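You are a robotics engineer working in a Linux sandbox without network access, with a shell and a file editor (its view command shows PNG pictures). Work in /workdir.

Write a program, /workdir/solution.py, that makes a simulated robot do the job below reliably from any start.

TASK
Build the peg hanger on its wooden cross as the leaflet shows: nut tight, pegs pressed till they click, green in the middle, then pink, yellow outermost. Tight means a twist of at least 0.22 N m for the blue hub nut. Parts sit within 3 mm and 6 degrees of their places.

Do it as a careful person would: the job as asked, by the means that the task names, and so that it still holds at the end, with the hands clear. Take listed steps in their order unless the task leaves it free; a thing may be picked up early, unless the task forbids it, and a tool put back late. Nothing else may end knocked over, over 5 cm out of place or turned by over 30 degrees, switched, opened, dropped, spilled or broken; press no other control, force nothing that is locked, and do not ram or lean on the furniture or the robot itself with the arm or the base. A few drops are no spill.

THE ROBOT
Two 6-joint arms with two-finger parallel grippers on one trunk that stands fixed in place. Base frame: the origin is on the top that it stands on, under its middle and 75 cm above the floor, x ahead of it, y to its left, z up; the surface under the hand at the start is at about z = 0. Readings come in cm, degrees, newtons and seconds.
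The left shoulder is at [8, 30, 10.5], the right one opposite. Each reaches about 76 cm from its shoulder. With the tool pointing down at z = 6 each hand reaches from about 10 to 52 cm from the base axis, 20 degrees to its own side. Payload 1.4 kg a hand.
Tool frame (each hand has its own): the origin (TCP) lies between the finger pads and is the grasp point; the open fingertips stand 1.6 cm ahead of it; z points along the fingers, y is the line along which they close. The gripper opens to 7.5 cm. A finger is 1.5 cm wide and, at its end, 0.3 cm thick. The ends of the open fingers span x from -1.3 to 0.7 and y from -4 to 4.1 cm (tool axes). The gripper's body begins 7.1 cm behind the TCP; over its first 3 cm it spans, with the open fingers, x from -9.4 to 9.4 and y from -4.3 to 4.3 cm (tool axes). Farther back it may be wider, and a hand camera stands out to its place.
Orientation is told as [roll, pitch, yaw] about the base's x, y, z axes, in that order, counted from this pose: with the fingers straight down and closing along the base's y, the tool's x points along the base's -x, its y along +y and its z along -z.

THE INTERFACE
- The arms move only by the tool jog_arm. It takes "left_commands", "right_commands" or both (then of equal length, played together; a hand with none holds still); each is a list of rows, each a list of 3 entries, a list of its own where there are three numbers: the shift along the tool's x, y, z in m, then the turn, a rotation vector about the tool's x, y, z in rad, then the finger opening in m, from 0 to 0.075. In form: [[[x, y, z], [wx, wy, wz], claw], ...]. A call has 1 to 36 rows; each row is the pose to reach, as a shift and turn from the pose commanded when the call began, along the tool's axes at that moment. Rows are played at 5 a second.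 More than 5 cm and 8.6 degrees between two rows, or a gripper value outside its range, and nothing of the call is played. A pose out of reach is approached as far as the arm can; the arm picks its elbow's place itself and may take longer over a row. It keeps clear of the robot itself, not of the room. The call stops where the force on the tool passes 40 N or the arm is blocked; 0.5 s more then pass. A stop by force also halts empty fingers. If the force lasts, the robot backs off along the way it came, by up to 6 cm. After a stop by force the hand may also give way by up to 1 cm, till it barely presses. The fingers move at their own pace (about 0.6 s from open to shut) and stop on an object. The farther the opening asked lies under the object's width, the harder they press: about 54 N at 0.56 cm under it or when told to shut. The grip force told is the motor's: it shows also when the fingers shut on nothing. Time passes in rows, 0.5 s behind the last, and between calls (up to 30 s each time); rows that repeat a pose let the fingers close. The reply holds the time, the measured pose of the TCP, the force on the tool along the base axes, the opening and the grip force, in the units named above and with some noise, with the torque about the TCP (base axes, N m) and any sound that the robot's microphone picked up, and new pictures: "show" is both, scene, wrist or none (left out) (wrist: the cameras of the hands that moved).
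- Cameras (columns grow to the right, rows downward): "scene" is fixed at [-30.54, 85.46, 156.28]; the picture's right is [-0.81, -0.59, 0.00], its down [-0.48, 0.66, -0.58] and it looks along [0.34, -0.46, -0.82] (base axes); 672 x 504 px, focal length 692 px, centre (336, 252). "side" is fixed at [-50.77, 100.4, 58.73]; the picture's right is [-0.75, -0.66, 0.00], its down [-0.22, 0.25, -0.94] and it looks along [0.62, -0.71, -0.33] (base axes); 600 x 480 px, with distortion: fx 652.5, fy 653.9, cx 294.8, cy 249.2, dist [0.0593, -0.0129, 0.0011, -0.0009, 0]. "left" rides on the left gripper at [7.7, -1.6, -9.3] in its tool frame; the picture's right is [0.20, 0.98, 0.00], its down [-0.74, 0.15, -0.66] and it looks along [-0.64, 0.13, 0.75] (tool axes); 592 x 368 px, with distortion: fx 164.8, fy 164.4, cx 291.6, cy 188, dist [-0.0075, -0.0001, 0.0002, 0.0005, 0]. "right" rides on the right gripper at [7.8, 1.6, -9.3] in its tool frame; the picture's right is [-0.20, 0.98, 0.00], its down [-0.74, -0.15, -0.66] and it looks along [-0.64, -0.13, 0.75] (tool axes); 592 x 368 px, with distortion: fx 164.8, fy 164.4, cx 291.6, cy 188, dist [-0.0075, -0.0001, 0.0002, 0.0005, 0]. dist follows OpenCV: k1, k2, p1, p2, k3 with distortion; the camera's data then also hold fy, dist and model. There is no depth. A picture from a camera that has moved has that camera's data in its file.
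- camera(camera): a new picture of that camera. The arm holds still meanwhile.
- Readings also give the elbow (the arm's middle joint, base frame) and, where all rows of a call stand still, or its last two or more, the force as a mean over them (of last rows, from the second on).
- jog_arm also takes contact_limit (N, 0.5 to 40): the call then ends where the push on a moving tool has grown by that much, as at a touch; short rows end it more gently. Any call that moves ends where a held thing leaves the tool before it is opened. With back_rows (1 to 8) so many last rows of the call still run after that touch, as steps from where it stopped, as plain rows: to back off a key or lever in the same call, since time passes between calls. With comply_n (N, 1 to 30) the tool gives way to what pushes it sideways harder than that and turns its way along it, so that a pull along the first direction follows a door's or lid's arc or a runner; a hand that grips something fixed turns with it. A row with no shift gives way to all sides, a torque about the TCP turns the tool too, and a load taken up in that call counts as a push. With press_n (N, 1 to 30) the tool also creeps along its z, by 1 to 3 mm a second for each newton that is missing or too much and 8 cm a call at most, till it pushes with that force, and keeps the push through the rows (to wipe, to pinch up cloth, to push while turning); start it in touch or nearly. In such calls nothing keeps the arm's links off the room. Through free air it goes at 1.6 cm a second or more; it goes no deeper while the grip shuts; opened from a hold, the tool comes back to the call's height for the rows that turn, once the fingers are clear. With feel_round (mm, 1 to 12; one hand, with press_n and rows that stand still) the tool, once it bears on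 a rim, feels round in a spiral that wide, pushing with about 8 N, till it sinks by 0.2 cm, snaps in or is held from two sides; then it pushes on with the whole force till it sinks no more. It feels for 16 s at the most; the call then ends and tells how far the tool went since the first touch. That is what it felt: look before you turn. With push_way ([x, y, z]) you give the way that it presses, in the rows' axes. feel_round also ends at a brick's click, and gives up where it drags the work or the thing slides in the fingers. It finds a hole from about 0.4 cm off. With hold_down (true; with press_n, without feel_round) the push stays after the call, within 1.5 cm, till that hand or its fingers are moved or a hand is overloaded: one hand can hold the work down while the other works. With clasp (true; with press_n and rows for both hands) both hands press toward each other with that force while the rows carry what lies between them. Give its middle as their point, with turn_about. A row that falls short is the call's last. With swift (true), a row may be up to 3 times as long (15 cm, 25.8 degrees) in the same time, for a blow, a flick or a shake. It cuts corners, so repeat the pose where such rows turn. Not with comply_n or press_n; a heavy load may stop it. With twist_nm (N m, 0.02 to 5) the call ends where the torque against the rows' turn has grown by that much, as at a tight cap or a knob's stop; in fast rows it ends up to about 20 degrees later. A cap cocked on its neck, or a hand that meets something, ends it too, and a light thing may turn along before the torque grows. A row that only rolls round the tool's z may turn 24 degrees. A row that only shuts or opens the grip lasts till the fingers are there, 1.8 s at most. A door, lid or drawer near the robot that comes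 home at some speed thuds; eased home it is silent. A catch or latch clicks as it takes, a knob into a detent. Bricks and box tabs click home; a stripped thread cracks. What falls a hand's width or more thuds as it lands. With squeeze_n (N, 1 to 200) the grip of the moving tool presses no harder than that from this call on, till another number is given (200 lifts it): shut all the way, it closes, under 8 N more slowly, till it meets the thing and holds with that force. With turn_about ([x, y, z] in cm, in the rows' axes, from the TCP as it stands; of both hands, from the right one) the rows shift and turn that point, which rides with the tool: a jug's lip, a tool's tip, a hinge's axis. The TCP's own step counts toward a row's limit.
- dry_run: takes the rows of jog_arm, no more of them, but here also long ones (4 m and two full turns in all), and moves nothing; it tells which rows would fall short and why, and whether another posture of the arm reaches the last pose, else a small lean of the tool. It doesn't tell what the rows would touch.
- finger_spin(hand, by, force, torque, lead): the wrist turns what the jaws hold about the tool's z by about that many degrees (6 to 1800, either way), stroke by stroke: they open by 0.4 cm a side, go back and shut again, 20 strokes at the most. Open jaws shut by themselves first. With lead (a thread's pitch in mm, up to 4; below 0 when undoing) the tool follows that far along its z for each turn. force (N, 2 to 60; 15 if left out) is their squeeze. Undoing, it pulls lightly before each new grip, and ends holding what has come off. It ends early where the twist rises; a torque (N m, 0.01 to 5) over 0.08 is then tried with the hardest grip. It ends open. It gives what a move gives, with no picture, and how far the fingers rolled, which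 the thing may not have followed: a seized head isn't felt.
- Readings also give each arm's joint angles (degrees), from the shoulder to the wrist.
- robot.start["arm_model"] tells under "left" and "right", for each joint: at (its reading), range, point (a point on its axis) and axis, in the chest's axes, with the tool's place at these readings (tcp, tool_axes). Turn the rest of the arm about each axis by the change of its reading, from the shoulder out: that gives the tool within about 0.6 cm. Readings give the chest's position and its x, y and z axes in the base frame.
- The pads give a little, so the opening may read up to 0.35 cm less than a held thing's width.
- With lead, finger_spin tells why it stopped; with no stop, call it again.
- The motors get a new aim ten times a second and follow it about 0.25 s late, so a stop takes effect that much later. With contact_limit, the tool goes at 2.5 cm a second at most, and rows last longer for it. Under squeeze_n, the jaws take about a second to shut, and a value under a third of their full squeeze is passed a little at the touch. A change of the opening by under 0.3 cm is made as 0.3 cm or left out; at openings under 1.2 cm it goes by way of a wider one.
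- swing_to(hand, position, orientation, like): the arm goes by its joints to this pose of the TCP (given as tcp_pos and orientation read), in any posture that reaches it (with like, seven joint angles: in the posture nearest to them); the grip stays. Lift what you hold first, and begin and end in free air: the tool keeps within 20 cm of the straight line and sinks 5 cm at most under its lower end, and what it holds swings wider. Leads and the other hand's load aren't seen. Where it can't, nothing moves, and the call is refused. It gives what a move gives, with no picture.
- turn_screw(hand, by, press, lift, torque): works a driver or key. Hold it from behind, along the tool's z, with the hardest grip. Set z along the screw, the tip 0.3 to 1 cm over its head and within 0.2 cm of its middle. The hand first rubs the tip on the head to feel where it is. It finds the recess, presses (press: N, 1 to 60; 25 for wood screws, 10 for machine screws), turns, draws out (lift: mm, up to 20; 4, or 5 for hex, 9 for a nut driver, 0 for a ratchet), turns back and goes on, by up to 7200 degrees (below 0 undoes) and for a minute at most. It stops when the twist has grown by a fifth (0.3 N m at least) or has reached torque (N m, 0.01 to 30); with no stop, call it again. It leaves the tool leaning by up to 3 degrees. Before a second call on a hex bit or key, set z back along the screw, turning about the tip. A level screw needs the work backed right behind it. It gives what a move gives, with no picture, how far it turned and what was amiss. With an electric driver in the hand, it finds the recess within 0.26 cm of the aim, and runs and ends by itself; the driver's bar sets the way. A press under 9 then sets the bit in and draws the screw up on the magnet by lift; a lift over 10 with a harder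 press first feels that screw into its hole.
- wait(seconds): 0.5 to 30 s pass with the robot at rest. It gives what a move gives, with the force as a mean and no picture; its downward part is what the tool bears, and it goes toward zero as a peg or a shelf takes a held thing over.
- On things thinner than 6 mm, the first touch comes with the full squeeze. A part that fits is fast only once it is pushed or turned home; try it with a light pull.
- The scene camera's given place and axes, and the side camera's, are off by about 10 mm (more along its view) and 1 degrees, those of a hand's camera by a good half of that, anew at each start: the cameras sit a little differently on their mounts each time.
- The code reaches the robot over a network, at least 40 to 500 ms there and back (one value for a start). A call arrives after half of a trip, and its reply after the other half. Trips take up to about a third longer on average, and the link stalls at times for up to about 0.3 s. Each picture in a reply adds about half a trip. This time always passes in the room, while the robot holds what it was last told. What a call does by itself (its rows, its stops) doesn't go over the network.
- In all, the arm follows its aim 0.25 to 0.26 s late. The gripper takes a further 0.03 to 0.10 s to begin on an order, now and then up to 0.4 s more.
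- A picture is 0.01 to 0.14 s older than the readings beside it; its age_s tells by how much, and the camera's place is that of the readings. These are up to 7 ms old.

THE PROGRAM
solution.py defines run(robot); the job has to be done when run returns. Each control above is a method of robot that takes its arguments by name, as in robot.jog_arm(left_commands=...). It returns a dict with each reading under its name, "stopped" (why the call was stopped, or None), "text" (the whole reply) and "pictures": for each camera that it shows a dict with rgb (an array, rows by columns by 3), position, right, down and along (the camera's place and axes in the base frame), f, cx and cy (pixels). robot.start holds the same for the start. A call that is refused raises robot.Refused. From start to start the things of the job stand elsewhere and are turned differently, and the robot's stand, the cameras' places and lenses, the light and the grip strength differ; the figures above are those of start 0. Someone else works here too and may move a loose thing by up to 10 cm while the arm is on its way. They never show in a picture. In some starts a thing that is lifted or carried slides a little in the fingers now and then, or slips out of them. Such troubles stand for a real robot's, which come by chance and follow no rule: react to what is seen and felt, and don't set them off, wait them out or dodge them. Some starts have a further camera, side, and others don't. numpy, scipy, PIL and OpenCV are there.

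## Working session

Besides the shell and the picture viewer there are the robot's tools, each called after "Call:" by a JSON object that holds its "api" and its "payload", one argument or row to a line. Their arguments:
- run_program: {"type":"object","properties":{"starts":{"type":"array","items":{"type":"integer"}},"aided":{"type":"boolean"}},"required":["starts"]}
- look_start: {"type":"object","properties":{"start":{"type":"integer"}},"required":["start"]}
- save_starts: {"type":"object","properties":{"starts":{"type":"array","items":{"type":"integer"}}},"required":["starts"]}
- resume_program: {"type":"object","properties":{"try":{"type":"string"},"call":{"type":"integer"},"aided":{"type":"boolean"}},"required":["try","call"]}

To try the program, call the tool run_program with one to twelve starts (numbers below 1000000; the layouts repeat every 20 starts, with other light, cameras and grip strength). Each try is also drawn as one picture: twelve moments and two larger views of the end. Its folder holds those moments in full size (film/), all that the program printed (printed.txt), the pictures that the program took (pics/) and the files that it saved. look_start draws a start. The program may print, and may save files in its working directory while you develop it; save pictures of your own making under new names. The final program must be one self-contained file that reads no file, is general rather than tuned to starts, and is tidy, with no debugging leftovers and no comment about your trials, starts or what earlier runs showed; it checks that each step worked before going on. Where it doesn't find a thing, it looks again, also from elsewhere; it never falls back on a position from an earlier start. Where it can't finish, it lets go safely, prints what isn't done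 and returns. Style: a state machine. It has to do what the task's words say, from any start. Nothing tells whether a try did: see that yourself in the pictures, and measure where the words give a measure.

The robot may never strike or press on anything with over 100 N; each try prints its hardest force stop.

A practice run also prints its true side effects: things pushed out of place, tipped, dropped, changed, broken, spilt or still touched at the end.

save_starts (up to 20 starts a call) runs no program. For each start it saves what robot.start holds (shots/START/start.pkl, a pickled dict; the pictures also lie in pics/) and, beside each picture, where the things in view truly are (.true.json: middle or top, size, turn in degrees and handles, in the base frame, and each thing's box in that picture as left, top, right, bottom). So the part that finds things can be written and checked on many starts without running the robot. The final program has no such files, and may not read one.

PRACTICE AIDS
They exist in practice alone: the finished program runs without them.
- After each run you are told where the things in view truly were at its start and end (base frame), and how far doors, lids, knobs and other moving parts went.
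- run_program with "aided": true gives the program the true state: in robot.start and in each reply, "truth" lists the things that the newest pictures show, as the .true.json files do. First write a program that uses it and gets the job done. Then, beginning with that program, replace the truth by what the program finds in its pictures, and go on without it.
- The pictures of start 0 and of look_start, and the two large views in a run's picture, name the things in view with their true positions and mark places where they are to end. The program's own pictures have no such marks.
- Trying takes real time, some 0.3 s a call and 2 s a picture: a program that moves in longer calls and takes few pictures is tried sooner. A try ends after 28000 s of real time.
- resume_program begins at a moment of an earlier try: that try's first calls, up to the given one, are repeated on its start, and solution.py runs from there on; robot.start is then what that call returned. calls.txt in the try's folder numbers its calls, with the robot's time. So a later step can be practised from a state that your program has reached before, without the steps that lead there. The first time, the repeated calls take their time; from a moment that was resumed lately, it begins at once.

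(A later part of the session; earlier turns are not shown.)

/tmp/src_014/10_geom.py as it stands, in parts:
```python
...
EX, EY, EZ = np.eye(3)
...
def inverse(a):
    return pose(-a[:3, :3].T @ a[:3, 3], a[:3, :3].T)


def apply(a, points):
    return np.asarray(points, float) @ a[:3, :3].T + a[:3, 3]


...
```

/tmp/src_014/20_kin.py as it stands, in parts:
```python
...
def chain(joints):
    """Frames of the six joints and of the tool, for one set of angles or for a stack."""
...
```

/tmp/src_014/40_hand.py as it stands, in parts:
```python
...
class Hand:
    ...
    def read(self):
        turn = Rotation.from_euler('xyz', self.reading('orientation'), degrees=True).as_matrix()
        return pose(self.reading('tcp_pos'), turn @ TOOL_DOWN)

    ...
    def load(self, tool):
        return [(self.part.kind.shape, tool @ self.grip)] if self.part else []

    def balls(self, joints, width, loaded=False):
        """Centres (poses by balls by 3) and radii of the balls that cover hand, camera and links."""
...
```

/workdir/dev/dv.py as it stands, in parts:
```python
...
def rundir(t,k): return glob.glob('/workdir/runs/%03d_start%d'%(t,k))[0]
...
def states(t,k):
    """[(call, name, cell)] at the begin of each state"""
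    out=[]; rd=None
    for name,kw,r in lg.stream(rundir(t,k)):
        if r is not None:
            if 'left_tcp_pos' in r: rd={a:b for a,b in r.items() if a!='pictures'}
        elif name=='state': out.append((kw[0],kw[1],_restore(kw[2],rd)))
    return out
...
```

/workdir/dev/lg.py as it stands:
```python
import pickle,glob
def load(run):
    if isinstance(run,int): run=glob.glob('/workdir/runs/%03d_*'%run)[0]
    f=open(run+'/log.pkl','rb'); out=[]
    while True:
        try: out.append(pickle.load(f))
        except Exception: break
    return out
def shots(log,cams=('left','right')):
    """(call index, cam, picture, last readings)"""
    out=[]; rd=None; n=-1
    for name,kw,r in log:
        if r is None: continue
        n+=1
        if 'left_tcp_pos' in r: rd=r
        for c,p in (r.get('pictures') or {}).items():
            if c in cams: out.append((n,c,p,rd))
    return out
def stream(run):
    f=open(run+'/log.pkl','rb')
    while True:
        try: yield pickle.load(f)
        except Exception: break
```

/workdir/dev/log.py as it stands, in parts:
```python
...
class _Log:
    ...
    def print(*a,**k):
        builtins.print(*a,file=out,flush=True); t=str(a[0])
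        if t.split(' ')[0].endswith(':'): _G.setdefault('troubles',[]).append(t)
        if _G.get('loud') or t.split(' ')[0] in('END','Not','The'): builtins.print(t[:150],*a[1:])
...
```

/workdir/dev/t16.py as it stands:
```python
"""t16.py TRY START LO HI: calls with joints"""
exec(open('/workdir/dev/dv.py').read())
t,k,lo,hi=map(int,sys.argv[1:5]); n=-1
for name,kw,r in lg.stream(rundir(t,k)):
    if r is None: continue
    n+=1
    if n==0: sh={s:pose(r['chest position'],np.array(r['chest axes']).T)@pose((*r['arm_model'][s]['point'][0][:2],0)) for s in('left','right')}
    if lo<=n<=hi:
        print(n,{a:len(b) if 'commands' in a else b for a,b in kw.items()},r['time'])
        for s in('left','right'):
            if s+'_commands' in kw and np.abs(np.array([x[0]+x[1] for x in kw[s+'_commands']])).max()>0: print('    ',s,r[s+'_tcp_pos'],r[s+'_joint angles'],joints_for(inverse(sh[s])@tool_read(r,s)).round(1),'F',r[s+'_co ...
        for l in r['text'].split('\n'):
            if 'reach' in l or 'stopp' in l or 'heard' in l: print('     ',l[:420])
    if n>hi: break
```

```bash
cd /workdir; sed -n '/^FETCH n=391/,/^SURVEY/p' runs/014_start61/trace.txt | cut -c1-250; python dev/t16.py 14 61 384 402 | cut -c1-330
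```

```text
FETCH n=391 t=898 cpu=180 right yellow peg cost 1.2 seat grasp [ 0.45 -0.    4.14] lean 9/8 open 3.5 end [ -0.17 -11.68   9.4 ]
    measure 392 yellow peg sup 0.00/0 [ -0.48 -30.83   4.29] y-88.8 t0.6 | off [ 0.02  0.17 -0.21] y-90.0 t0
    shut 396 1.22 50.1
CARRY n=398 t=913 cpu=181 
    ! 400 None None OUT OF REACH
CARRY: the left hand finds no clear way
RECOVER n=400 t=919 cpu=188 
CARRY n=400 t=919 cpu=188 
CARRY: the left hand finds no clear way
RECOVER n=401 t=926 cpu=195 
SET_DOWN n=401 t=926 cpu=195 right yellow peg cost 3.1 DETOUR grasp [ 0.5  -0.    4.13] lean 8/8 open 3.4 end [-10.    -9.     0.79]
SET_DOWN: the left hand finds no clear way
RECOVER n=402 t=936 cpu=201 
SET_DOWN n=403 t=944 cpu=202 right yellow peg cost 3.2 DETOUR grasp [ 0.5  -0.    4.13] lean 8/8 open 3.4 end [-10.    -9.     0.79]
SET_DOWN: the left hand finds no clear way
RECOVER n=405 t=950 cpu=208 
SET_DOWN n=405 t=950 cpu=208 right yellow peg cost 0.0 DETOUR grasp [ 0.5  -0.    4.13] lean 8/8 open 7.5 end [ -0.51 -19.01   1.44]
SET_DOWN: the left hand finds no clear way
RECOVER n=406 t=959 cpu=214 
SET_DOWN n=406 t=959 cpu=214 right yellow peg cost 0.0 DETOUR grasp [ 0.5  -0.    4.13] lean 8/8 open 7.5 end [ -0.51 -19.01   1.44]
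SET_DOWN: the left hand finds no clear way
RECOVER n=407 t=967 cpu=221 
SURVEY n=411 t=980 cpu=221 
384 {'show': 'none', 'left_commands': 4} 887.2
     left [30.22, 21.2, 13.3] [13.5, -8.2, 0.0, 109.9, 70.4, 65.9, -74.4] [-13.5  -8.2 109.9  70.4 -24.1  74.4] F [0.5, 0.9, 10.2] 1.22
385 {'show': 'none', 'left_commands': 4} 888.6
     left [30.29, 21.15, 13.47] [13.4, -8.4, 0.0, 109.8, 70.4, 65.6, -74.6] [-13.4  -8.4 109.7  70.4 -24.4  74.6] F [1.1, 0.6, 3.3] 1.22
386 {'show': 'wrist', 'left_commands': 1, 'right_commands': 1} 889.4
387 {'show': 'none', 'left_commands': 5} 892.9
     left [30.15, 21.25, 13.11] [13.5, -8.0, 0.0, 110.1, 70.5, 66.0, -74.6] [-13.5  -8.  110.1  70.5 -24.   74.6] F [-1.4, -0.1, 15.9] 1.22
      heard: snap
388 {'show': 'none', 'left_commands': 5} 894.5
     left [30.3, 21.18, 13.35] [13.3, -8.2, 0.0, 109.8, 70.3, 65.6, -74.7] [-13.3  -8.2 109.9  70.3 -24.4  74.7] F [0.5, -1.1, 2.7] 1.22
389 {'show': 'none', 'left_commands': 1, 'squeeze_n': 200} 895.3
390 {'show': 'none', 'left_commands': 2} 896.3
     left [30.36, 21.16, 14.43] [13.3, -8.0, 0.0, 107.1, 72.8, 65.6, -74.7] [-13.3  -7.9 107.1  72.8 -24.5  74.8] F [-0.7, -0.7, -0.7] 2.3
391 {'show': 'wrist', 'left_commands': 5, 'right_commands': 5} 897.9
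     left [30.31, 21.29, 19.13] [13.1, -6.4, 0.0, 95.0, 83.4, 65.6, -75.1] [-13.   -6.4  95.   83.5 -24.5  75.2] F [-1.9, -0.2, -0.7] 2.3
392 {'show': 'wrist', 'right_commands': 18} 904.3
     right [29.25, -9.33, 11.14] [43.8, 7.3, 0.0, 98.9, 65.3, 83.4, -45.1] [ 43.8   7.3  98.9  65.3   6.6 -45.1] F [0.4, 0.6, 0.9] 3.49
393 {'show': 'none', 'right_commands': 1} 905.8
     right [29.45, -9.7, 10.56] [43.3, 7.3, 0.0, 100.2, 64.7, 83.0, -49.4] [ 43.3   7.3 100.2  64.7   6.9 -49.4] F [1.0, 1.4, 1.0] 3.49
394 {'show': 'none', 'right_commands': 1} 906.6
     right [29.47, -9.66, 10.26] [43.2, 7.5, 0.0, 100.6, 64.2, 82.7, -49.8] [ 43.1   7.6 100.5  64.3   7.4 -49.9] F [0.8, 1.1, 0.4] 3.49
395 {'show': 'wrist', 'right_commands': 9} 909.0
     right [29.36, -9.65, 5.58] [43.3, 9.4, 0.0, 109.2, 54.1, 82.7, -49.7] [ 43.4   9.5 109.2  54.1   7.2 -49.6] F [-0.2, 0.3, 0.3] 3.49
396 {'show': 'none', 'right_commands': 1, 'squeeze_n': 200} 910.4
397 {'show': 'none', 'right_commands': 3} 911.6
     right [29.36, -9.73, 6.79] [43.1, 9.2, 0.0, 106.6, 57.4, 82.5, -49.6] [ 43.1   9.2 106.7  57.4   7.5 -49.6] F [0.1, 0.5, -1.0] 1.22
398 {'show': 'none', 'right_commands': 2} 912.6
     right [29.39, -9.54, 9.03] [43.3, 8.1, 0.0, 102.8, 61.6, 82.6, -48.9] [ 43.3   8.1 102.7  61.6   7.4 -48.9] F [-2.2, -1.3, -1.0] 1.22
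399 {'show': 'none', 'right_commands': 6} 914.6
     right [29.9, -2.36, 18.01] [50.5, 22.6, 0.0, 63.6, 85.0, 83.3, -39.5] [ 50.5  22.6  63.6  85.    6.7 -39.5] F [0.0, 0.2, 1.0] 1.22
400 {'show': 'wrist', 'left_commands': 30, 'right_commands': 30} 919.4
     left [16.63, 23.79, 34.86] [6.3, -48.1, 0.0, 88.1, 87.2, 59.7, -63.5] [ 175.3  -30.9   90.2  173.    31.6 -115.3] F [0.1, 0.8, -1.1] 0.0
      left hand out of reach, approached as far as the arm can: row 12 (row 12: joint 4 at its end (1 is at the shoulder); short by 0.6 cm and 3.0 degrees)
401 {'show': 'none', 'right_commands': 2} 925.6
     right [29.73, -2.33, 17.63] [50.8, 22.7, 0.0, 64.4, 84.8, 83.4, -39.5] [ 50.8  22.8  64.3  84.8   6.5 -39.5] F [-1.1, -1.5, -1.0] 1.22
402 {'show': 'none', 'right_commands': 15} 936.5
     right [18.95, 0.86, 8.85] [63.3, 12.4, 0.0, 98.3, 62.9, 95.6, 62.4] [63.3 12.3 98.4 62.8 -5.6 62.4] F [1.6, 0.7, 0.4] 1.22
```

```bash
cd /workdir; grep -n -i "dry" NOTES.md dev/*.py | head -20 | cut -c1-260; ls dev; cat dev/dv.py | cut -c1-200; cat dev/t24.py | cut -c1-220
```

```text
build.py
cal.pkl
cal.py
cal2.py
dv.py
e1.py
e2.py
e3.py
e4.py
e5.py
ed.py
f1.py
kin.py
lg.py
log.py
mock.py
par.py
par2.py
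q.py
s1.py
st.pkl
t1.py
t10.py
t11.py
t12.py
t13.py
t14.py
t15.py
t16.py
t17.py
t18.py
t19.py
t2.py
t20.py
t21.py
t22.py
t23.py
t24.py
t25.py
t26.py
t27.py
t28.py
t29.py
t3.py
t30.py
t31.py
t32.py
t33.py
t34.py
t35.py
t36.py
t37.py
t38.py
t39.py
t4.py
t40.py
t41.py
t42.py
t43.py
t44.py
t45.py
t46.py
t47.py
t48.py
t49.py
t5.py
t50.py
t51.py
t52.py
t53.py
t6.py
t7.py
t8.py
t9.py
x0.py
x1.py
x2.py
xlib.py
import glob,sys,pickle,json,os
sys.path.insert(0,'/workdir/dev'); sys.path.insert(0,'/workdir')
for _f in sorted(glob.glob(os.environ.get('SRC','/workdir/src')+'/*.py')):
    exec(compile(open(_f).read(),_f,'exec'))
import lg
np.set_printoptions(precision=2,suppress=True,linewidth=170)
def draw(pic,bodies,which=None,k=2,reach=0,gain=1.3,box=None):
    im=cv2.resize((pic.rgb[...,::-1]*gain).clip(0,255).astype(np.uint8),None,fx=k,fy=k,interpolation=cv2.INTER_CUBIC)
    for i in (range(len(bodies)) if which is None else which):
        ids,px,n,a,b=pic.outline(bodies,i,2)
        for p in px: cv2.circle(im,tuple(int(round(((v+.5)*k-.5)*8)) for v in p),5,(0,0,255),-1,cv2.LINE_AA,3)
        if reach:
            ids,px,n,w=pic.match(bodies,i,reach)
            for p in px[w>0]: cv2.circle(im,tuple(int(round(((v+.5)*k-.5)*8)) for v in p),6,(0,255,0),-1,cv2.LINE_AA,3)
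    if box: im=im[int(box[1]*k):int(box[3]*k),int(box[0]*k):int(box[2]*k)]
    return np.ascontiguousarray(im[::-1,::-1]) if pic.size[1]==368 else im
def sheet(ims,cols,path='/workdir/v/a.png'):
    h=max(i.shape[0] for i in ims); w=max(i.shape[1] for i in ims)
    ims=[cv2.copyMakeBorder(i,0,h-i.shape[0],0,w-i.shape[1],0) for i in ims]
    while len(ims)%cols: ims.append(ims[0]*0)
    cv2.imwrite(path,np.vstack([np.hstack(ims[i:i+cols]) for i in range(0,len(ims),cols)]))
def tool_read(rd,side):
    return pose(rd[side+'_tcp_pos'],Rotation.from_euler('xyz',rd[side+'_orientation'],degrees=True).as_matrix()@TOOL_DOWN)
exec(open('/workdir/dev/log.py').read())
HUBS={0:(35,4),1:(30,9),2:(30,4),3:(35,9),4:(30,-1),5:(35,9),6:(30,-6),7:(35,-1),8:(35,4),9:(30,14),10:(35,4),11:(35,4),12:(35,14),13:(35,14),14:(30,4),15:(30,-6),16:(35,4),17:(35,4),18:(30,-1),19:(35
def rundir(t,k): return glob.glob('/workdir/runs/%03d_start%d'%(t,k))[0]
def looks(t,k,lo=0,hi=1e9,keep=None):
    """[(call, cell, hand, picture)] of a logged run"""
    out=[]; raw={}; rd=None; truth=None
    for name,kw,r in lg.stream(rundir(t,k)):
        if r is not None:
            if 'left_tcp_pos' in r: rd=r
            raw.update(r.get('pictures') or {}); truth=r.get('truth') or truth
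        elif name=='look' and lo<=kw[0]<=hi and (keep is None or keep(kw[0])):
            n,side,P,bal,located,st=kw; cell=_restore(st,{a:b for a,b in rd.items() if a!='pictures'}); cell.truth=truth
            h=cell.hands[side=='right']; p=Picture(raw[side],bal); p.pose=P; p.located=located; p.hands=h.bodies()+cell.other(h).bodies(); p.raw=raw[side]
            out.append((n,cell,h,p))
    return out
def states(t,k):
    """[(call, name, cell)] at the begin of each state"""
    out=[]; rd=None
    for name,kw,r in lg.stream(rundir(t,k)):
        if r is not None:
            if 'left_tcp_pos' in r: rd={a:b for a,b in r.items() if a!='pictures'}
        elif name=='state': out.append((kw[0],kw[1],_restore(kw[2],rd)))
    return out
def allbodies(cell): return cell.bodies()+[b for h in cell.hands for b in h.bodies()+h.load(h.tool())]
def true_parts(k):
    """true start poses (tilt axis unknown) as (kind, place, tilt)"""
    seen={}
    for f in glob.glob(f'/workdir/shots/{k%20}/pics/000_*.true.json'):
        for x in json.load(open(f))['things']:
            if 'size' in x: seen[(x['name'],tuple(np.round(x['centre'])))]=x
    out=[]
    for x in seen.values():
        c=np.array(x['centre'])-(*HUBS[k%20],0); n=x['name']
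        if 'arm' in n: out.append((ARM_KIND,pose(c,rot(EZ,x['yaw'])@rot(EX,90*(x['tilt']>60)))@pose((-4.75,0,-1)),x['tilt']))
        elif 'nut' in n: out.append((NUT_KIND,pose(c-(0,0,1.5)),x['tilt']))
    for (x,y),c in zip(itertools.product((-7.5,-.5,6.5),(-31,-25,-19)),(PINK,YELLOW)*3+(PINK,GREEN,YELLOW)): out.append((PEG_KINDS[c],pose((x,y,1.4),rot(EZ,-90)),0))
    return out
def crop(pic,bodies,which,points,k=5,reach=3,pad=12,gain=1.2):
    px=pic.pixels(points); lo=np.maximum(px.min(0)-pad,0); hi=np.minimum(px.max(0)+pad,pic.size)
    if (hi-lo).min()<10: return np.zeros((10,10,3),np.uint8)
    return draw(pic,bodies,which,k,reach,gain,(*lo,*hi))
"""t24.py LAYOUTS: plan a whole build with ideal moves"""
exec(open('/workdir/dev/dv.py').read())
import time,copy
def setq(h,q):
    T=h.shoulder@chain(q)[-1]; rd=h.cell.readings
    rd[h.side+'_tcp_pos']=T[:3,3]; rd[h.side+'_orientation']=Rotation.from_matrix(T[:3,:3]@TOOL_DOWN).as_euler('xyz',degrees=True); rd[h.side+'_width']=h.opening if not h.part else 1.3
def fake_play(h,path,show=(),**o):
    if np.isnan(path).any(): raise NoWay('nan')
    setq(h,path[-1]); h.command=h.read(); EV.append(h.side[0].upper() if np.abs(path[-1]-h.home).max()<1 else h.side[0])
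Hand.play=fake_play
base=[s for s in states(11,0) if s[1]=='choose'][0][2]
for k in map(int,sys.argv[1:]):
    cell=_restore(_dump(base),dict(base.readings)); t0=time.time()
    cell.parts=[cell.hub]+[Part(kind,P) for kind,P,t in true_parts(k)]; cell.hub.place=pose()
    for p in cell.parts[1:]:
        if p.kind in(ARM_KIND,NUT_KIND): p.place=settled(p.kind,shifted(p.place,0.5*EZ),cell.bodies(p))
    for h in cell.hands:
        h.calibration.origin=pose((-HUBS[k][0],-HUBS[k][1],0))@h.shoulder; h.calibration.state=np.zeros(24); h.bias=np.eye(4); setq(h,h.home)
    b=Builder.__new__(Builder); b.cell=cell; out=[]
    for seat in cell.seats:
        for _ in range(4):
            EV=[]
            try:
                b.plan=plan=next_plan(cell,seat); hand,part=plan.hand,plan.part
                take,hand.opening=part.place@plan.grasp,plan.opening
                if hand.apart(hand.joints_at(take[None]), hand.opening)[0] < 1: cell.other(hand).rest()
                hand.travel(hand.in_the_open(take,headroom(part,take)+2))
                hand.part,hand.grip=part,inverse(plan.grasp); hand.opening=SHUT; setq(hand,hand.joints_at(hand.raised(take,3.5)))
                b.bring(); o=cell.other(hand); d=plan.end[:3,3]-(o.tool()@o.mount)[:3,3]
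                part.place=plan.end if plan.end[2,2]>.99 else settled(part.kind,plan.end@pose(turn=plan.end[:3,:3].T@rot(EZ,heading(plan.end[:,0]))),cell.bodies()); plan.seat or print('   ',part.kind.name,hand.side,tw(pl
                put=plan.end@plan.grasp; setq(hand,hand.joints_at(hand.raised(put,max(headroom(part,put)+1.5,3))))
                out.append('%s%s%.1f/%s/%d'%(part.kind.name[0],'' if plan.seat else 'D',plan.cost,''.join(EV),np.linalg.norm(d)))
                if plan.seat: seat.part=part; break
            except Trouble as e:
                out.append('!!'+str(e)); 
                for h in cell.hands: h.part=None; setq(h,h.home)
        if seat.part is None: print([(p.place.round(2)) for p in cell.loose(seat.kind)]); pickle.dump((_dump(cell),cell.readings),open('/tmp/st.pkl','wb')); break
    print(k,HUBS[k],' '.join(out),'%.0fs'%(time.time()-t0),flush=True)
```

```bash
cd /workdir; cat > dev/t60.py <<'EOF'
"""t60.py TRIES: all out-of-reach notes"""
exec(open('/workdir/dev/dv.py').read())
import re,glob,pickle
out=[]
for t in map(int,sys.argv[1:]):
  for d in sorted(glob.glob('/workdir/runs/%03d_start*'%t)):
    n=-1; last=None
    for name,kw,r in lg.stream(d):
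        if r is None: continue
        n+=1
        for l in r['text'].split('\n'):
            if 'out of reach' in l:
                s=l.split()[0]; why=re.search(r'\(row \d+: (.*?)[;(]',l); why=why[1] if why else l
                rows=len(kw.get(s+'_commands',[]))
                key=(why,tuple(np.round(np.array(r[s+'_tcp_pos'])/3)))
                if key!=last: print(d[-11:],n,s,rows,re.search(r'can: (.*?) \(',l)[1],why,re.search(r'short by (.*?)\)',l)[1],r[s+'_tcp_pos'],r[s+'_joint angles'])
                last=key
EOF
timeout 550 python dev/t60.py 13 14 | cut -c1-220
```

```text
013_start42 279 left 14 row 12 the arm would meet the other arm 3.0 cm and 2.0 degrees [17.68, 19.91, 14.13] [41.7, -27.4, 0.0, 120.2, 84.7, 105.5, 86.6]
013_start43 245 right 4 row 3 the arm would meet the other arm 0.8 cm and 0.0 degrees [34.87, 9.25, 20.84] [48.9, 30.4, 0.0, 51.3, 65.8, 67.1, -37.3]
013_start43 333 left 19 row 17 the arm would meet the other arm 1.3 cm and 3.0 degrees [41.91, 18.08, 12.37] [18.5, 19.4, 0.0, 81.0, 69.3, 78.0, -55.2]
013_start43 432 left 22 row 20 the arm would meet the other arm 1.6 cm and 4.0 degrees [41.61, 16.99, 13.75] [20.1, 20.5, 0.0, 76.3, 75.5, 76.3, -67.3]
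013_start44 99 left 11 row 8 the arm would meet the robot's body 0.4 cm and 3.0 degrees [14.67, 34.95, 6.7] [-65.6, -24.1, 0.0, 141.2, 71.8, 74.1, 17.9]
013_start44 102 left 3 row 1 the arm would meet the robot's body 0.8 cm and 4.0 degrees [14.8, 34.49, 6.0] [-62.0, -25.4, 0.0, 142.9, 70.3, 76.5, 24.7]
013_start49 153 right 7 row 3 the arm would meet the other arm 1.6 cm and 5.0 degrees [20.23, -0.92, 11.42] [63.6, 11.1, 0.0, 93.5, 72.7, 103.7, 75.7]
013_start55 98 right 13 row 11 the arm would meet the other arm 2.5 cm and 4.0 degrees [19.33, -15.14, 12.11] [59.6, -23.5, 0.0, 124.3, 66.6, 116.1, 57.6]
013_start56 158 left 21 row 6 the arm would meet the other arm 0.0 cm and 3.0 degrees [34.93, 4.13, 12.8] [41.2, 28.5, 0.0, 67.1, 77.9, 97.6, 36.5]
013_start56 374 right 23 row 1 the arm would meet the other arm 3.0 cm and 5.0 degrees [34.91, 12.04, 20.04] [52.6, 42.5, 0.0, 31.5, 75.4, 71.9, -37.3]
013_start57 63 left 19 row 17 the arm would meet the other arm 0.9 cm and 2.0 degrees [36.25, 1.63, 14.43] [42.3, 32.5, 0.0, 57.1, 80.8, 77.8, -42.1]
013_start57 279 right 4 row 2 the arm would meet the other arm 1.0 cm and 0.0 degrees [35.2, 3.5, 18.58] [45.2, 28.8, 0.0, 55.3, 74.1, 70.2, -42.2]
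014_start61 400 left 30 row 12 joint 4 at its end  0.6 cm and 3.0 degrees [16.63, 23.79, 34.86] [6.3, -48.1, 0.0, 88.1, 87.2, 59.7, -63.5]
014_start64 69 left 9 row 1 the arm would meet the other arm 0.7 cm and 2.0 degrees [18.61, 14.22, 11.18] [51.0, -15.4, 0.0, 119.6, 76.4, 104.4, 93.2]
014_start64 92 left 6 row 4 the arm would meet the robot's body 1.1 cm and 1.0 degrees [14.78, 28.72, 7.39] [43.9, -24.7, 0.0, 139.8, 77.9, 97.9, -41.4]
014_start64 108 left 6 row 3 the arm would meet the robot's body 0.7 cm and 0.0 degrees [14.67, 32.83, 8.24] [-47.7, -29.5, 0.0, 138.1, 79.1, 85.4, 46.4]
014_start64 122 left 13 row 10 the arm would meet the robot's body 0.5 cm and 1.0 degrees [16.28, 27.34, 11.95] [47.1, -25.0, 0.0, 128.9, 85.4, 100.2, -39.8]
014_start64 123 left 7 row 5 the arm would meet the robot's body 0.7 cm and 0.0 degrees [15.27, 28.29, 7.13] [47.2, -25.5, 0.0, 140.7, 75.7, 100.2, -38.3]
014_start64 139 left 6 row 3 the arm would meet the robot's body 0.3 cm and 0.0 degrees [14.84, 32.9, 7.77] [-47.8, -29.5, 0.0, 139.1, 77.7, 85.1, 46.6]
014_start64 153 left 13 row 10 the arm would meet the robot's body 0.4 cm and 0.0 degrees [16.23, 27.48, 11.93] [46.1, -24.9, 0.0, 128.9, 85.6, 99.8, -40.3]
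014_start64 154 left 7 row 5 the arm would meet the robot's body 0.4 cm and 0.0 degrees [15.28, 28.22, 6.88] [46.7, -25.3, 0.0, 141.0, 75.1, 99.8, -39.1]
014_start64 166 left 6 row 3 the arm would meet the robot's body 0.6 cm and 0.0 degrees [14.73, 33.91, 7.72] [-48.2, -31.6, 0.0, 139.1, 76.2, 87.4, 46.0]
014_start64 196 left 13 row 10 the arm would meet the robot's body 0.5 cm and 1.0 degrees [16.17, 27.47, 12.05] [47.1, -25.6, 0.0, 129.0, 85.7, 100.3, -39.6]
014_start64 197 left 7 row 5 the arm would meet the robot's body 0.4 cm and 0.0 degrees [15.25, 28.39, 6.85] [46.2, -24.7, 0.0, 141.0, 75.2, 99.7, -39.3]
014_start66 372 right 20 row 19 the arm would meet the other arm 1.2 cm and 2.0 degrees [30.14, 5.53, 18.92] [55.4, 33.7, 0.0, 45.0, 84.4, 81.1, -31.5]
014_start74 342 left 11 row 9 the arm would meet the other arm 1.5 cm and 3.0 degrees [21.44, 19.65, 16.32] [43.7, -34.2, 0.0, 121.5, 68.3, 111.0, 42.3]
014_start74 438 left 11 row 9 the arm would meet the other arm 3.6 cm and 7.0 degrees [18.12, 19.74, 17.08] [52.9, -34.7, 0.0, 118.5, 79.0, 114.3, 56.8]
014_start74 439 left 22 row 20 the arm would meet the other arm 1.8 cm and 3.0 degrees [15.35, 18.64, 13.23] [50.9, -33.9, 0.0, 125.8, 75.4, 102.1, 52.3]
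014_start79 63 left 6 row 4 the arm would meet the other arm 1.5 cm and 3.0 degrees [34.93, -1.77, 16.93] [49.1, 33.5, 0.0, 50.1, 82.1, 84.1, -39.1]
```

```bash
cd /workdir; cat > dev/t61.py <<'EOF'
"""self-collision model at guard stops and passed poses"""
exec(open('/workdir/dev/dv.py').read())
import re,glob,pickle
cell=[s for s in states(14,64) if s[1]=='choose'][0][2]
def told(r,s):
    a=np.array(r[s+'_joint angles']); k=-1 if s=='left' else 1
    return np.array([k*a[0],a[1],a[3],a[4],-k*(a[5]-90),k*a[6]])
rows=[]
for t,k in((13,44),(14,64),(13,55),(14,75),(12,24)):
    n=-1
    for name,kw,r in lg.stream(rundir(t,k)):
        if r is None: continue
        n+=1
        for s in('left','right'):
            if s+'_commands' in kw: rows.append((t,k,n,s,told(r,s),r[s+'_width'],"robot's body" in r['text'] and s+' hand out' in r['text']))
pickle.dump(rows,open('/tmp/rows.pkl','wb'))
h=cell.hands[0]; h.calibration.state=np.zeros(24); h.calibration.origin=np.eye(4)
last=None
for t,k,n,s,q,w,stop in rows:
    c,r=h.balls(q[None],w); c=c[0]
    own=np.vstack([c[-12:-8],-np.outer((0,4,8),EZ)])
    d=np.linalg.norm(c[:-12,None]-own,axis=2)-5.2-r[:-12,None]
    i,j=np.unravel_index(d.argmin(),d.shape)
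    if (stop or d.min()<3) and (last is None or np.abs(q-last).max()>1):
        T=chain(q)[-1]; last=q
        print(t,k,n,s,q,'STOP' if stop else '','d %.1f'%d.min(),'ball',apply(inverse(T),c[i]).round(1),r[i].round(1),'at',c[i].round(1),'own',j)
EOF
timeout 550 python dev/t61.py | cut -c1-200; python - <<'EOF'
import pickle
s=pickle.load(open('/workdir/shots/4/start.pkl','rb')); print(s['arm_model']['left'])
EOF
```

```text
13 44 7 right [ 35.3 -54.1 128.9  71.4   7.8  19.9]  d -0.1 ball [  9.8  -1.9 -11.9] 1.7 at [-4.1  1.6 10.2] own 1
13 44 76 left [ -7.5   3.4 130.8  85.   -6.8  81.6]  d 2.4 ball [-0.5 -1.4  1.5] 0.1 at [ 7.6  0.5 -5.2] own 5
13 44 98 left [ 36.9 -12.2 119.4  74.9 -10.6   4. ]  d 0.9 ball [  9.8  -1.9 -11.9] 1.7 at [ 6.6  2.7 12.9] own 1
13 44 99 left [ 65.6 -24.1 141.2  71.8 -15.9 -17.9] STOP d 0.7 ball [-0.7  3.4 -7.6] 1.9 at [4.  7.7 2.5] own 0
13 44 101 left [ 62.2 -25.4 142.8  70.4 -13.5 -24.6] STOP d 0.3 ball [-0.7  3.4 -7.6] 1.9 at [4.4 7.  2.2] own 0
13 44 103 left [ 61.9 -27.  135.   79.6 -13.5 -25.1]  d 1.2 ball [-0.7  3.4 -7.6] 1.9 at [4.4 6.9 5.9] own 0
13 44 109 left [ 24.6  -9.2 119.9  73.3  -2.9  -8.7]  d 2.3 ball [  9.8  -1.9 -11.9] 1.7 at [ 9.3 -0.5 12.1] own 1
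13 44 110 left [ 53.9 -21.5 142.2  71.1  -6.  -41. ]  d 0.1 ball [-0.7  3.4 -7.6] 1.9 at [5.5 6.1 2.2] own 0
13 44 111 left [ 53.8 -20.  144.1  67.6  -6.1 -40.3]  d 0.4 ball [-0.7  3.4 -7.6] 1.9 at [5.6 6.3 1. ] own 0
13 44 112 left [ 53.  -18.2 148.2  61.5  -6.1 -40.6]  d 0.8 ball [-0.7  3.4 -7.6] 1.9 at [ 5.6  6.1 -1.1] own 0
13 44 114 left [ 51.7 -18.1 144.8  66.2  -4.9 -42.3]  d 0.5 ball [-0.7  3.4 -7.6] 1.9 at [5.8 6.2 0.4] own 0
13 44 115 left [ 50.4 -19.7 140.6  72.1  -4.2 -43.7]  d 0.4 ball [-0.7  3.4 -7.6] 1.9 at [6.1 6.1 2.6] own 0
13 44 126 right [ 32.3 -53.1 128.4  72.1  10.   17.6]  d -0.4 ball [  9.8  -1.9 -11.9] 1.7 at [-3.9  1.4 10.4] own 1
13 44 151 right [ 33.5 -52.8 128.3  72.2   9.3  18.8]  d -0.2 ball [  9.8  -1.9 -11.9] 1.7 at [-4.   1.5 10.5] own 1
14 64 10 left [ -2.7 -56.8 130.1  79.7 -13.  -13.3]  d 1.4 ball [  8.5  -1.7 -10.4] 1.7 at [-3.8 -5.7 10.6] own 1
14 64 91 left [-43.4 -24.6 133.3  84.7   7.1  42.2]  d 0.9 ball [ 0.  -2.1 -3.7] 0.8 at [ 7.1 -2.6  3.4] own 0
14 64 92 left [-43.9 -24.7 139.8  77.9   7.9  41.4] STOP d -0.5 ball [-0.7 -3.4 -7.6] 1.9 at [ 5.9 -4.1  4.2] own 0
14 64 100 left [-50.4 -31.8 134.5  85.5  11.9  34.1]  d 0.4 ball [ 0.  -2.1 -3.7] 0.8 at [ 6.3 -2.2  3.9] own 0
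14 64 106 left [ 35.7 -25.5 113.4  84.1 -11.2  -1.1]  d 2.1 ball [  9.8  -1.9 -11.9] 1.7 at [ 3.8 -1.  17.2] own 2
14 64 107 left [ 47.3 -29.3 131.7  85.6  -4.6 -47.1]  d 1.2 ball [ 0.   2.1 -3.7] 0.8 at [6.8 3.2 4.3] own 0
14 64 108 left [ 47.7 -29.5 138.1  79.1  -4.6 -46.4] STOP d -0.1 ball [-0.7  3.4 -7.6] 1.9 at [5.5 4.4 5.3] own 0
14 64 116 left [ 54.2 -35.9 132.6  85.3  -8.4 -39.6]  d 1.0 ball [ 0.   2.1 -3.7] 0.8 at [6.1 3.2 4.6] own 0
14 64 122 left [-47.1 -25.  128.9  85.4  10.2  39.8] STOP d 2.5 ball [ 0.  -2.1 -3.7] 0.8 at [ 8.1 -3.6  5. ] own 0
14 64 123 left [-47.2 -25.5 140.7  75.7  10.2  38.3] STOP d -0.4 ball [-0.7 -3.4 -7.6] 1.9 at [ 5.9 -4.5  3.7] own 0
14 64 131 left [-47.3 -26.8 132.9  85.2  10.2  38.1]  d 1.0 ball [ 0.  -2.1 -3.7] 0.8 at [ 7.  -2.7  3.9] own 0
14 64 137 left [ 33.1 -24.5 113.   83.8 -10.3  -2.4]  d 2.4 ball [  9.8  -1.9 -11.9] 1.7 at [ 4.3 -1.2 17.3] own 2
14 64 138 left [ 47.6 -29.8 131.7  85.4  -4.9 -46.7]  d 1.3 ball [ 0.   2.1 -3.7] 0.8 at [6.8 3.2 4.3] own 0
14 64 139 left [ 47.8 -29.5 139.1  77.7  -4.9 -46.6] STOP d -0.2 ball [-0.7  3.4 -7.6] 1.9 at [5.6 4.5 4.8] own 0
14 64 147 left [ 50.8 -32.8 132.2  85.4  -6.7 -43.2]  d 1.1 ball [ 0.   2.1 -3.7] 0.8 at [6.4 3.2 4.5] own 0
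14 64 153 left [-46.1 -24.9 128.9  85.6   9.8  40.3] STOP d 2.4 ball [ 0.  -2.1 -3.7] 0.8 at [ 8.1 -3.5  5. ] own 0
14 64 154 left [-46.7 -25.3 141.   75.1   9.8  39.1] STOP d -0.4 ball [-0.7 -3.4 -7.6] 1.9 at [ 6.  -4.5  3.5] own 0
14 64 158 left [-46.3 -26.7 133.5  84.4   9.8  39.4]  d 1.0 ball [ 0.  -2.1 -3.7] 0.8 at [ 7.1 -2.6  3.6] own 0
14 64 164 left [ 37.5 -28.2 111.4  83.6 -11.6   0.4]  d 2.3 ball [  9.8  -1.9 -11.9] 1.7 at [ 3.2 -1.  17.5] own 2
14 64 165 left [ 48.9 -31.4 133.6  82.1  -2.8 -45.4]  d 1.2 ball [-0.7  3.4 -7.6] 1.9 at [5.3 5.  7.2] own 0
14 64 166 left [ 48.2 -31.6 139.1  76.2  -2.6 -46. ] STOP d 0.1 ball [-0.7  3.4 -7.6] 1.9 at [5.4 4.9 4.8] own 0
14 64 174 left [ 47.6 -31.6 130.7  84.7  -2.6 -46.7]  d 1.6 ball [ 0.   2.1 -3.7] 0.8 at [6.7 3.9 4.6] own 0
14 64 180 left [ 36.5 -28.1 111.6  83.3 -10.8  -0.2]  d 2.4 ball [  9.8  -1.9 -11.9] 1.7 at [ 3.4 -1.  17.4] own 2
14 64 181 left [ 47.6 -32.6 133.8  82.4  -2.8 -46.5]  d 1.1 ball [-0.7  3.4 -7.6] 1.9 at [5.3 4.6 7.3] own 0
14 64 182 left [ 47.7 -31.8 139.1  76.4  -2.6 -46.5] STOP d 0.0 ball [-0.7  3.4 -7.6] 1.9 at [5.4 4.8 4.8] own 0
14 64 190 left [ 47.1 -31.6 130.7  84.7  -2.6 -47.1]  d 1.6 ball [ 0.   2.1 -3.7] 0.8 at [6.8 3.8 4.6] own 0
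14 64 196 left [-47.1 -25.6 129.   85.7  10.3  39.6] STOP d 2.4 ball [ 0.  -2.1 -3.7] 0.8 at [ 8.  -3.5  5.1] own 0
14 64 197 left [-46.2 -24.7 141.   75.2   9.7  39.3] STOP d -0.4 ball [-0.7 -3.4 -7.6] 1.9 at [ 6.  -4.5  3.5] own 0
14 64 205 left [-46.2 -26.2 133.7  84.4   9.7  39.4]  d 0.9 ball [ 0.  -2.1 -3.7] 0.8 at [ 7.1 -2.6  3.5] own 0
13 55 5 right [ 29.7 -55.6 129.2  79.9  -8.3  10.6]  d -2.4 ball [  9.8  -1.9 -11.9] 1.7 at [-4.7 -2.6 10.3] own 1
13 55 11 left [-30.1 -58.  128.4  78.7   1.8   1.7]  d -1.9 ball [  9.8  -1.9 -11.9] 1.7 at [-5.3  1.5 10.1] own 1
13 55 99 right [ 50.2 -26.4 130.5  52.7 -17.9  29.2]  d 2.3 ball [  9.8  -1.9 -11.9] 1.7 at [2.8 8.8 5.8] own 0
13 55 106 right [ 30.1 -54.9 129.   79.7  -8.2  10.7]  d -2.3 ball [  9.8  -1.9 -11.9] 1.7 at [-4.5 -2.5 10.4] own 1
13 55 112 left [-28.5 -57.8 128.7  78.4   0.7   3.3]  d -2.1 ball [  9.8  -1.9 -11.9] 1.7 at [-5.1  1.6 10. ] own 1
13 55 131 right [ 29.  -55.4 129.4  79.1  -7.7  10.1]  d -2.4 ball [  9.8  -1.9 -11.9] 1.7 at [-4.4 -2.5 10.2] own 1
13 55 137 left [-28.3 -57.9 128.8  78.3   0.3   2.8]  d -2.1 ball [  9.8  -1.9 -11.9] 1.7 at [-5.2  1.4 10. ] own 1
13 55 152 right [ 30.1 -55.1 129.1  79.5  -8.2  11.6]  d -2.4 ball [  9.8  -1.9 -11.9] 1.7 at [-4.5 -2.3 10.3] own 1
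13 55 158 left [-28.7 -58.  129.   78.2   0.4   2.4]  d -2.1 ball [  9.8  -1.9 -11.9] 1.7 at [-5.2  1.4  9.9] own 1
13 55 177 right [  3.8 -57.8 130.8  80.2   4.8  23. ]  d -0.6 ball [  9.8  -1.9 -11.9] 1.7 at [-5.9  3.8 10.2] own 1
13 55 182 right [  2.3 -57.9 130.6  80.5   5.1  21.6]  d -0.8 ball [  9.8  -1.9 -11.9] 1.7 at [-6.   3.6 10.2] own 1
13 55 190 right [ 31.  -55.9 129.8  79.3  -8.8  11.3]  d -2.6 ball [  9.8  -1.9 -11.9] 1.7 at [-4.6 -2.6 10. ] own 1
13 55 196 left [-29.5 -57.8 129.   78.4   1.3   1.8]  d -2.1 ball [  9.8  -1.9 -11.9] 1.7 at [-5.2  1.4  9.9] own 1
13 55 210 right [  2.1 -51.  131.6  80.6 -22.9 -33.3]  d 1.3 ball [-0.2  5.  -5. ] 1.0 at [ 4.9 -2.6  6.7] own 0
14 75 5 right [ 15.7 -44.2 128.3  68.4  -2.8   1.2]  d -0.4 ball [  9.8  -1.9 -11.9] 1.7 at [ 0.8 -1.7 10.1] own 1
14 75 10 left [-29.8 -58.7 128.8  78.4   1.4   0.6]  d -1.9 ball [  9.8  -1.9 -11.9] 1.7 at [-5.4  1.2  9.9] own 1
14 75 108 right [ 18.5 -44.  128.3  68.3  -4.1   3.8]  d -0.6 ball [  9.8  -1.9 -11.9] 1.7 at [ 0.7 -1.1 10.1] own 1
14 75 113 left [-32.5 -58.  128.9  78.4   3.   -1.4]  d -1.8 ball [  9.8  -1.9 -11.9] 1.7 at [-5.4  1.   9.9] own 1
12 24 7 right [ 34.4 -53.5 128.6  71.7   9.1  18.6]  d -0.2 ball [  9.8  -1.9 -11.9] 1.7 at [-4.   1.4 10.3] own 1
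12 24 10 left [-31.6 -56.9 129.3  77.5   0.3  -2.8]  d -1.5 ball [  9.8  -1.9 -11.9] 1.7 at [-5.3  0.2 10. ] own 1
12 24 96 left [ 46.6 -23.1 141.6  71.2  -2.  -47.4]  d 0.3 ball [-0.7  3.4 -7.6] 1.9 at [6.3 5.5 2.5] own 0
12 24 97 left [ 45.2 -22.7 144.7  68.1  -0.4 -49.7]  d 0.0 ball [-0.7  3.4 -7.6] 1.9 at [6.1 5.2 1.2] own 0
12 24 98 left [ 45.6 -19.7 147.9  61.8  -0.6 -49.2]  d 0.9 ball [-0.7  3.4 -7.6] 1.9 at [ 6.3  5.4 -0.9] own 0
12 24 99 left [ 42.8 -16.4 146.3  62.8   1.1 -51.7]  d 1.1 ball [-0.7  3.4 -7.6] 1.9 at [ 6.8  5.5 -0.7] own 0
12 24 101 left [ 42.9 -15.5 146.   61.9   0.  -52. ]  d 1.5 ball [-0.7  3.4 -7.6] 1.9 at [ 7.2  5.6 -0.9] own 0
12 24 102 left [ 42.7 -16.5 146.   64.6   1.6 -52. ]  d 0.6 ball [-0.7  3.4 -7.6] 1.9 at [ 6.6  5.3 -0.4] own 0
12 24 103 left [ 42.8 -19.2 141.1  72.2   1.5 -52. ]  d 0.3 ball [-0.7  3.4 -7.6] 1.9 at [6.6 5.3 2.3] own 0
12 24 118 right [ 32.6 -53.  128.9  72.3  10.4  16.2]  d -0.7 ball [  9.8  -1.9 -11.9] 1.7 at [-3.8  1.  10.3] own 1
12 24 121 left [-32.3 -56.4 129.3  77.5   0.5  -3.4]  d -1.4 ball [  9.8  -1.9 -11.9] 1.7 at [-5.3  0.1 10. ] own 1
12 24 141 right [ 34.4 -53.2 128.3  72.6   9.1  18.5]  d -0.3 ball [  9.8  -1.9 -11.9] 1.7 at [-4.1  1.3 10.5] own 1
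12 24 144 left [-31.1 -56.4 129.4  77.7  -0.1  -2. ]  d -1.6 ball [  9.8  -1.9 -11.9] 1.7 at [-5.3  0.3 10. ] own 1
12 24 164 right [ 32.2 -51.9 128.   72.3  10.5  16.8]  d -0.4 ball [  9.8  -1.9 -11.9] 1.7 at [-3.7  1.4 10.7] own 1
12 24 167 left [-32.6 -56.2 129.1  77.8   0.6  -3.6]  d -1.4 ball [  9.8  -1.9 -11.9] 1.7 at [-5.3  0.1 10.1] own 1
12 24 188 right [ 33.9 -52.3 128.   72.6   9.5  18.2]  d -0.3 ball [  9.8  -1.9 -11.9] 1.7 at [-3.9  1.4 10.7] own 1
12 24 191 left [-32.  -56.  129.   78.    0.4  -2.9]  d -1.5 ball [  9.8  -1.9 -11.9] 1.7 at [-5.3  0.2 10.2] own 1
12 24 213 right [ 33.  -52.3 128.1  72.1  10.   17.9]  d -0.3 ball [  9.8  -1.9 -11.9] 1.7 at [-3.8  1.5 10.6] own 1
12 24 216 left [-31.3 -56.5 129.   77.8  -0.1  -2.8]  d -1.4 ball [  9.8  -1.9 -11.9] 1.7 at [-5.4  0.2 10.1] own 1
12 24 234 right [ 34.4 -52.7 128.7  71.8   8.6  18.8]  d -0.3 ball [  9.8  -1.9 -11.9] 1.7 at [-3.9  1.5 10.4] own 1
12 24 237 left [-29.7 -56.3 129.2  77.8  -0.7  -1.1]  d -1.7 ball [  9.8  -1.9 -11.9] 1.7 at [-5.2  0.4 10.1] own 1
12 24 255 right [ 33.8 -52.4 128.2  72.2   9.5  18.3]  d -0.2 ball [  9.8  -1.9 -11.9] 1.7 at [-3.9  1.5 10.6] own 1
12 24 258 left [-30.6 -56.3 129.3  77.7  -0.7  -1.9]  d -1.6 ball [  9.8  -1.9 -11.9] 1.7 at [-5.3  0.3 10.1] own 1
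12 24 276 right [ 34.5 -52.6 128.4  72.3   8.9  18.8]  d -0.2 ball [  9.8  -1.9 -11.9] 1.7 at [-4.   1.5 10.5] own 1
12 24 279 left [-32.7 -56.  129.1  77.7   0.5  -3.5]  d -1.4 ball [  9.8  -1.9 -11.9] 1.7 at [-5.3  0.1 10.1] own 1
12 24 299 right [ 34.1 -52.3 128.5  72.1   9.   18.7]  d -0.3 ball [  9.8  -1.9 -11.9] 1.7 at [-3.9  1.5 10.5] own 1
12 24 302 left [-33.1 -56.2 129.2  77.9   0.9  -4.2]  d -1.3 ball [  9.8  -1.9 -11.9] 1.7 at [-5.4  0.1 10.1] own 1
12 24 320 right [ 33.5 -53.  128.6  72.5   9.7  17.9]  d -0.4 ball [  9.8  -1.9 -11.9] 1.7 at [-4.   1.3 10.4] own 1
12 24 323 left [-32.5 -56.4 129.2  77.8   0.8  -3.6]  d -1.4 ball [  9.8  -1.9 -11.9] 1.7 at [-5.4  0.2 10.1] own 1
12 24 341 right [ 33.5 -52.4 128.5  71.8   8.8  18.4]  d -0.3 ball [  9.8  -1.9 -11.9] 1.7 at [-3.8  1.5 10.4] own 1
12 24 344 left [-30.6 -56.2 129.2  77.9  -0.1  -1.7]  d -1.6 ball [  9.8  -1.9 -11.9] 1.7 at [-5.3  0.4 10.1] own 1
12 24 364 right [ 33.2 -52.5 128.8  71.8   9.9  17.6]  d -0.4 ball [  9.8  -1.9 -11.9] 1.7 at [-3.8  1.4 10.3] own 1
12 24 367 left [-30.2 -56.6 129.3  77.6  -0.6  -1.7]  d -1.6 ball [  9.8  -1.9 -11.9] 1.7 at [-5.3  0.3 10. ] own 1
12 24 387 right [ 35.9 -52.7 128.7  71.9   8.3  19.7]  d -0.1 ball [  9.8  -1.9 -11.9] 1.7 at [-4.   1.6 10.4] own 1
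12 24 390 left [-29.6 -56.3 128.9  78.   -0.8  -1. ]  d -1.6 ball [  9.8  -1.9 -11.9] 1.7 at [-5.3  0.4 10.2] own 1
12 24 408 right [ 33.5 -52.5 128.4  72.4   9.9  18.1]  d -0.3 ball [  9.8  -1.9 -11.9] 1.7 at [-4.   1.4 10.6] own 1
12 24 411 left [-30.7 -56.3 129.2  77.6  -0.2  -1.4]  d -1.7 ball [  9.8  -1.9 -11.9] 1.7 at [-5.2  0.4 10. ] own 1
12 24 429 right [ 34.9 -52.2 128.2  72.1   8.8  19.3]  d -0.1 ball [  9.8  -1.9 -11.9] 1.7 at [-3.9  1.6 10.6] own 1
12 24 432 left [-29.5 -56.5 129.4  77.6  -0.9  -0.6]  d -1.8 ball [  9.8  -1.9 -11.9] 1.7 at [-5.2  0.5 10. ] own 1
12 24 451 right [ 33.4 -52.9 128.7  72.5   9.8  18. ]  d -0.4 ball [  9.8  -1.9 -11.9] 1.7 at [-4.1  1.3 10.4] own 1
12 24 454 left [-29.8 -56.4 129.4  77.7  -0.9  -1.1]  d -1.7 ball [  9.8  -1.9 -11.9] 1.7 at [-5.2  0.4 10. ] own 1
12 24 472 right [ 34.8 -51.8 128.   72.2   8.7  18.8]  d -0.2 ball [  9.8  -1.9 -11.9] 1.7 at [-3.8  1.5 10.7] own 1
12 24 475 left [-31.5 -56.8 129.6  77.4   0.2  -2.8]  d -1.6 ball [  9.8  -1.9 -11.9] 1.7 at [-5.3  0.2  9.9] own 1
12 24 493 right [ 34.2 -52.  128.5  71.6   8.9  19.2]  d -0.1 ball [  9.8  -1.9 -11.9] 1.7 at [-3.8  1.7 10.5] own 1
12 24 496 left [-31.1 -56.3 129.3  77.4  -0.1  -2.2]  d -1.6 ball [  9.8  -1.9 -11.9] 1.7 at [-5.2  0.2 10. ] own 1
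12 24 515 right [ 33.2 -52.4 128.   72.6   9.6  17.7]  d -0.3 ball [  9.8  -1.9 -11.9] 1.7 at [-3.9  1.3 10.7] own 1
12 24 518 left [-30.4 -56.6 129.4  77.8  -0.2  -1.4]  d -1.7 ball [  9.8  -1.9 -11.9] 1.7 at [-5.3  0.4 10. ] own 1
12 24 536 right [ 34.2 -52.8 128.8  72.2   9.2  18.5]  d -0.4 ball [  9.8  -1.9 -11.9] 1.7 at [-4.   1.4 10.4] own 1
12 24 539 left [-29.  -56.6 129.4  77.4  -1.1  -0.4]  d -1.8 ball [  9.8  -1.9 -11.9] 1.7 at [-5.1  0.4  9.9] own 1
{'at': [0.4, 25.1, 0.0, 77.68, 78.0, 89.82, 0.42], 'range': [[-148.0, 173.0], [-88.0, 118.0], [0.0, 0.0], [2.0, 175.0], [-88.0, 88.0], [2.0, 178.0], [-118.0, 118.0]], 'point': [[6.0, 30.0, -4.09], [8.0, 29.98, 0.0], [8.0, 29.98, 0.0], [19.2, 29.9, 23.91], [44.42, 29.73, 24.34], [48.27, 29.7, 16.89], [44.27, 29.72, 13.42]], 'axis': [[0.0, 0.0, -1.0], [0.007, 1.0, 0.0], [0.0, 0.0, 0.0], [0.007, 1.0, 0.0], [0.007, 1.0, 0.0], [0.9999, -0.007, -0.0136], [0.0136, 0.003, 0.9999]], 'slides': [False, False, False, False, False, False, False], 'tcp': [39.69, 29.68, 0.38], 'tool_axes': [[-0.9999, -0.0003, 0.0136], [-0.0003, 1.0, -0.003], [-0.0136, -0.003, -0.9999]]}
```

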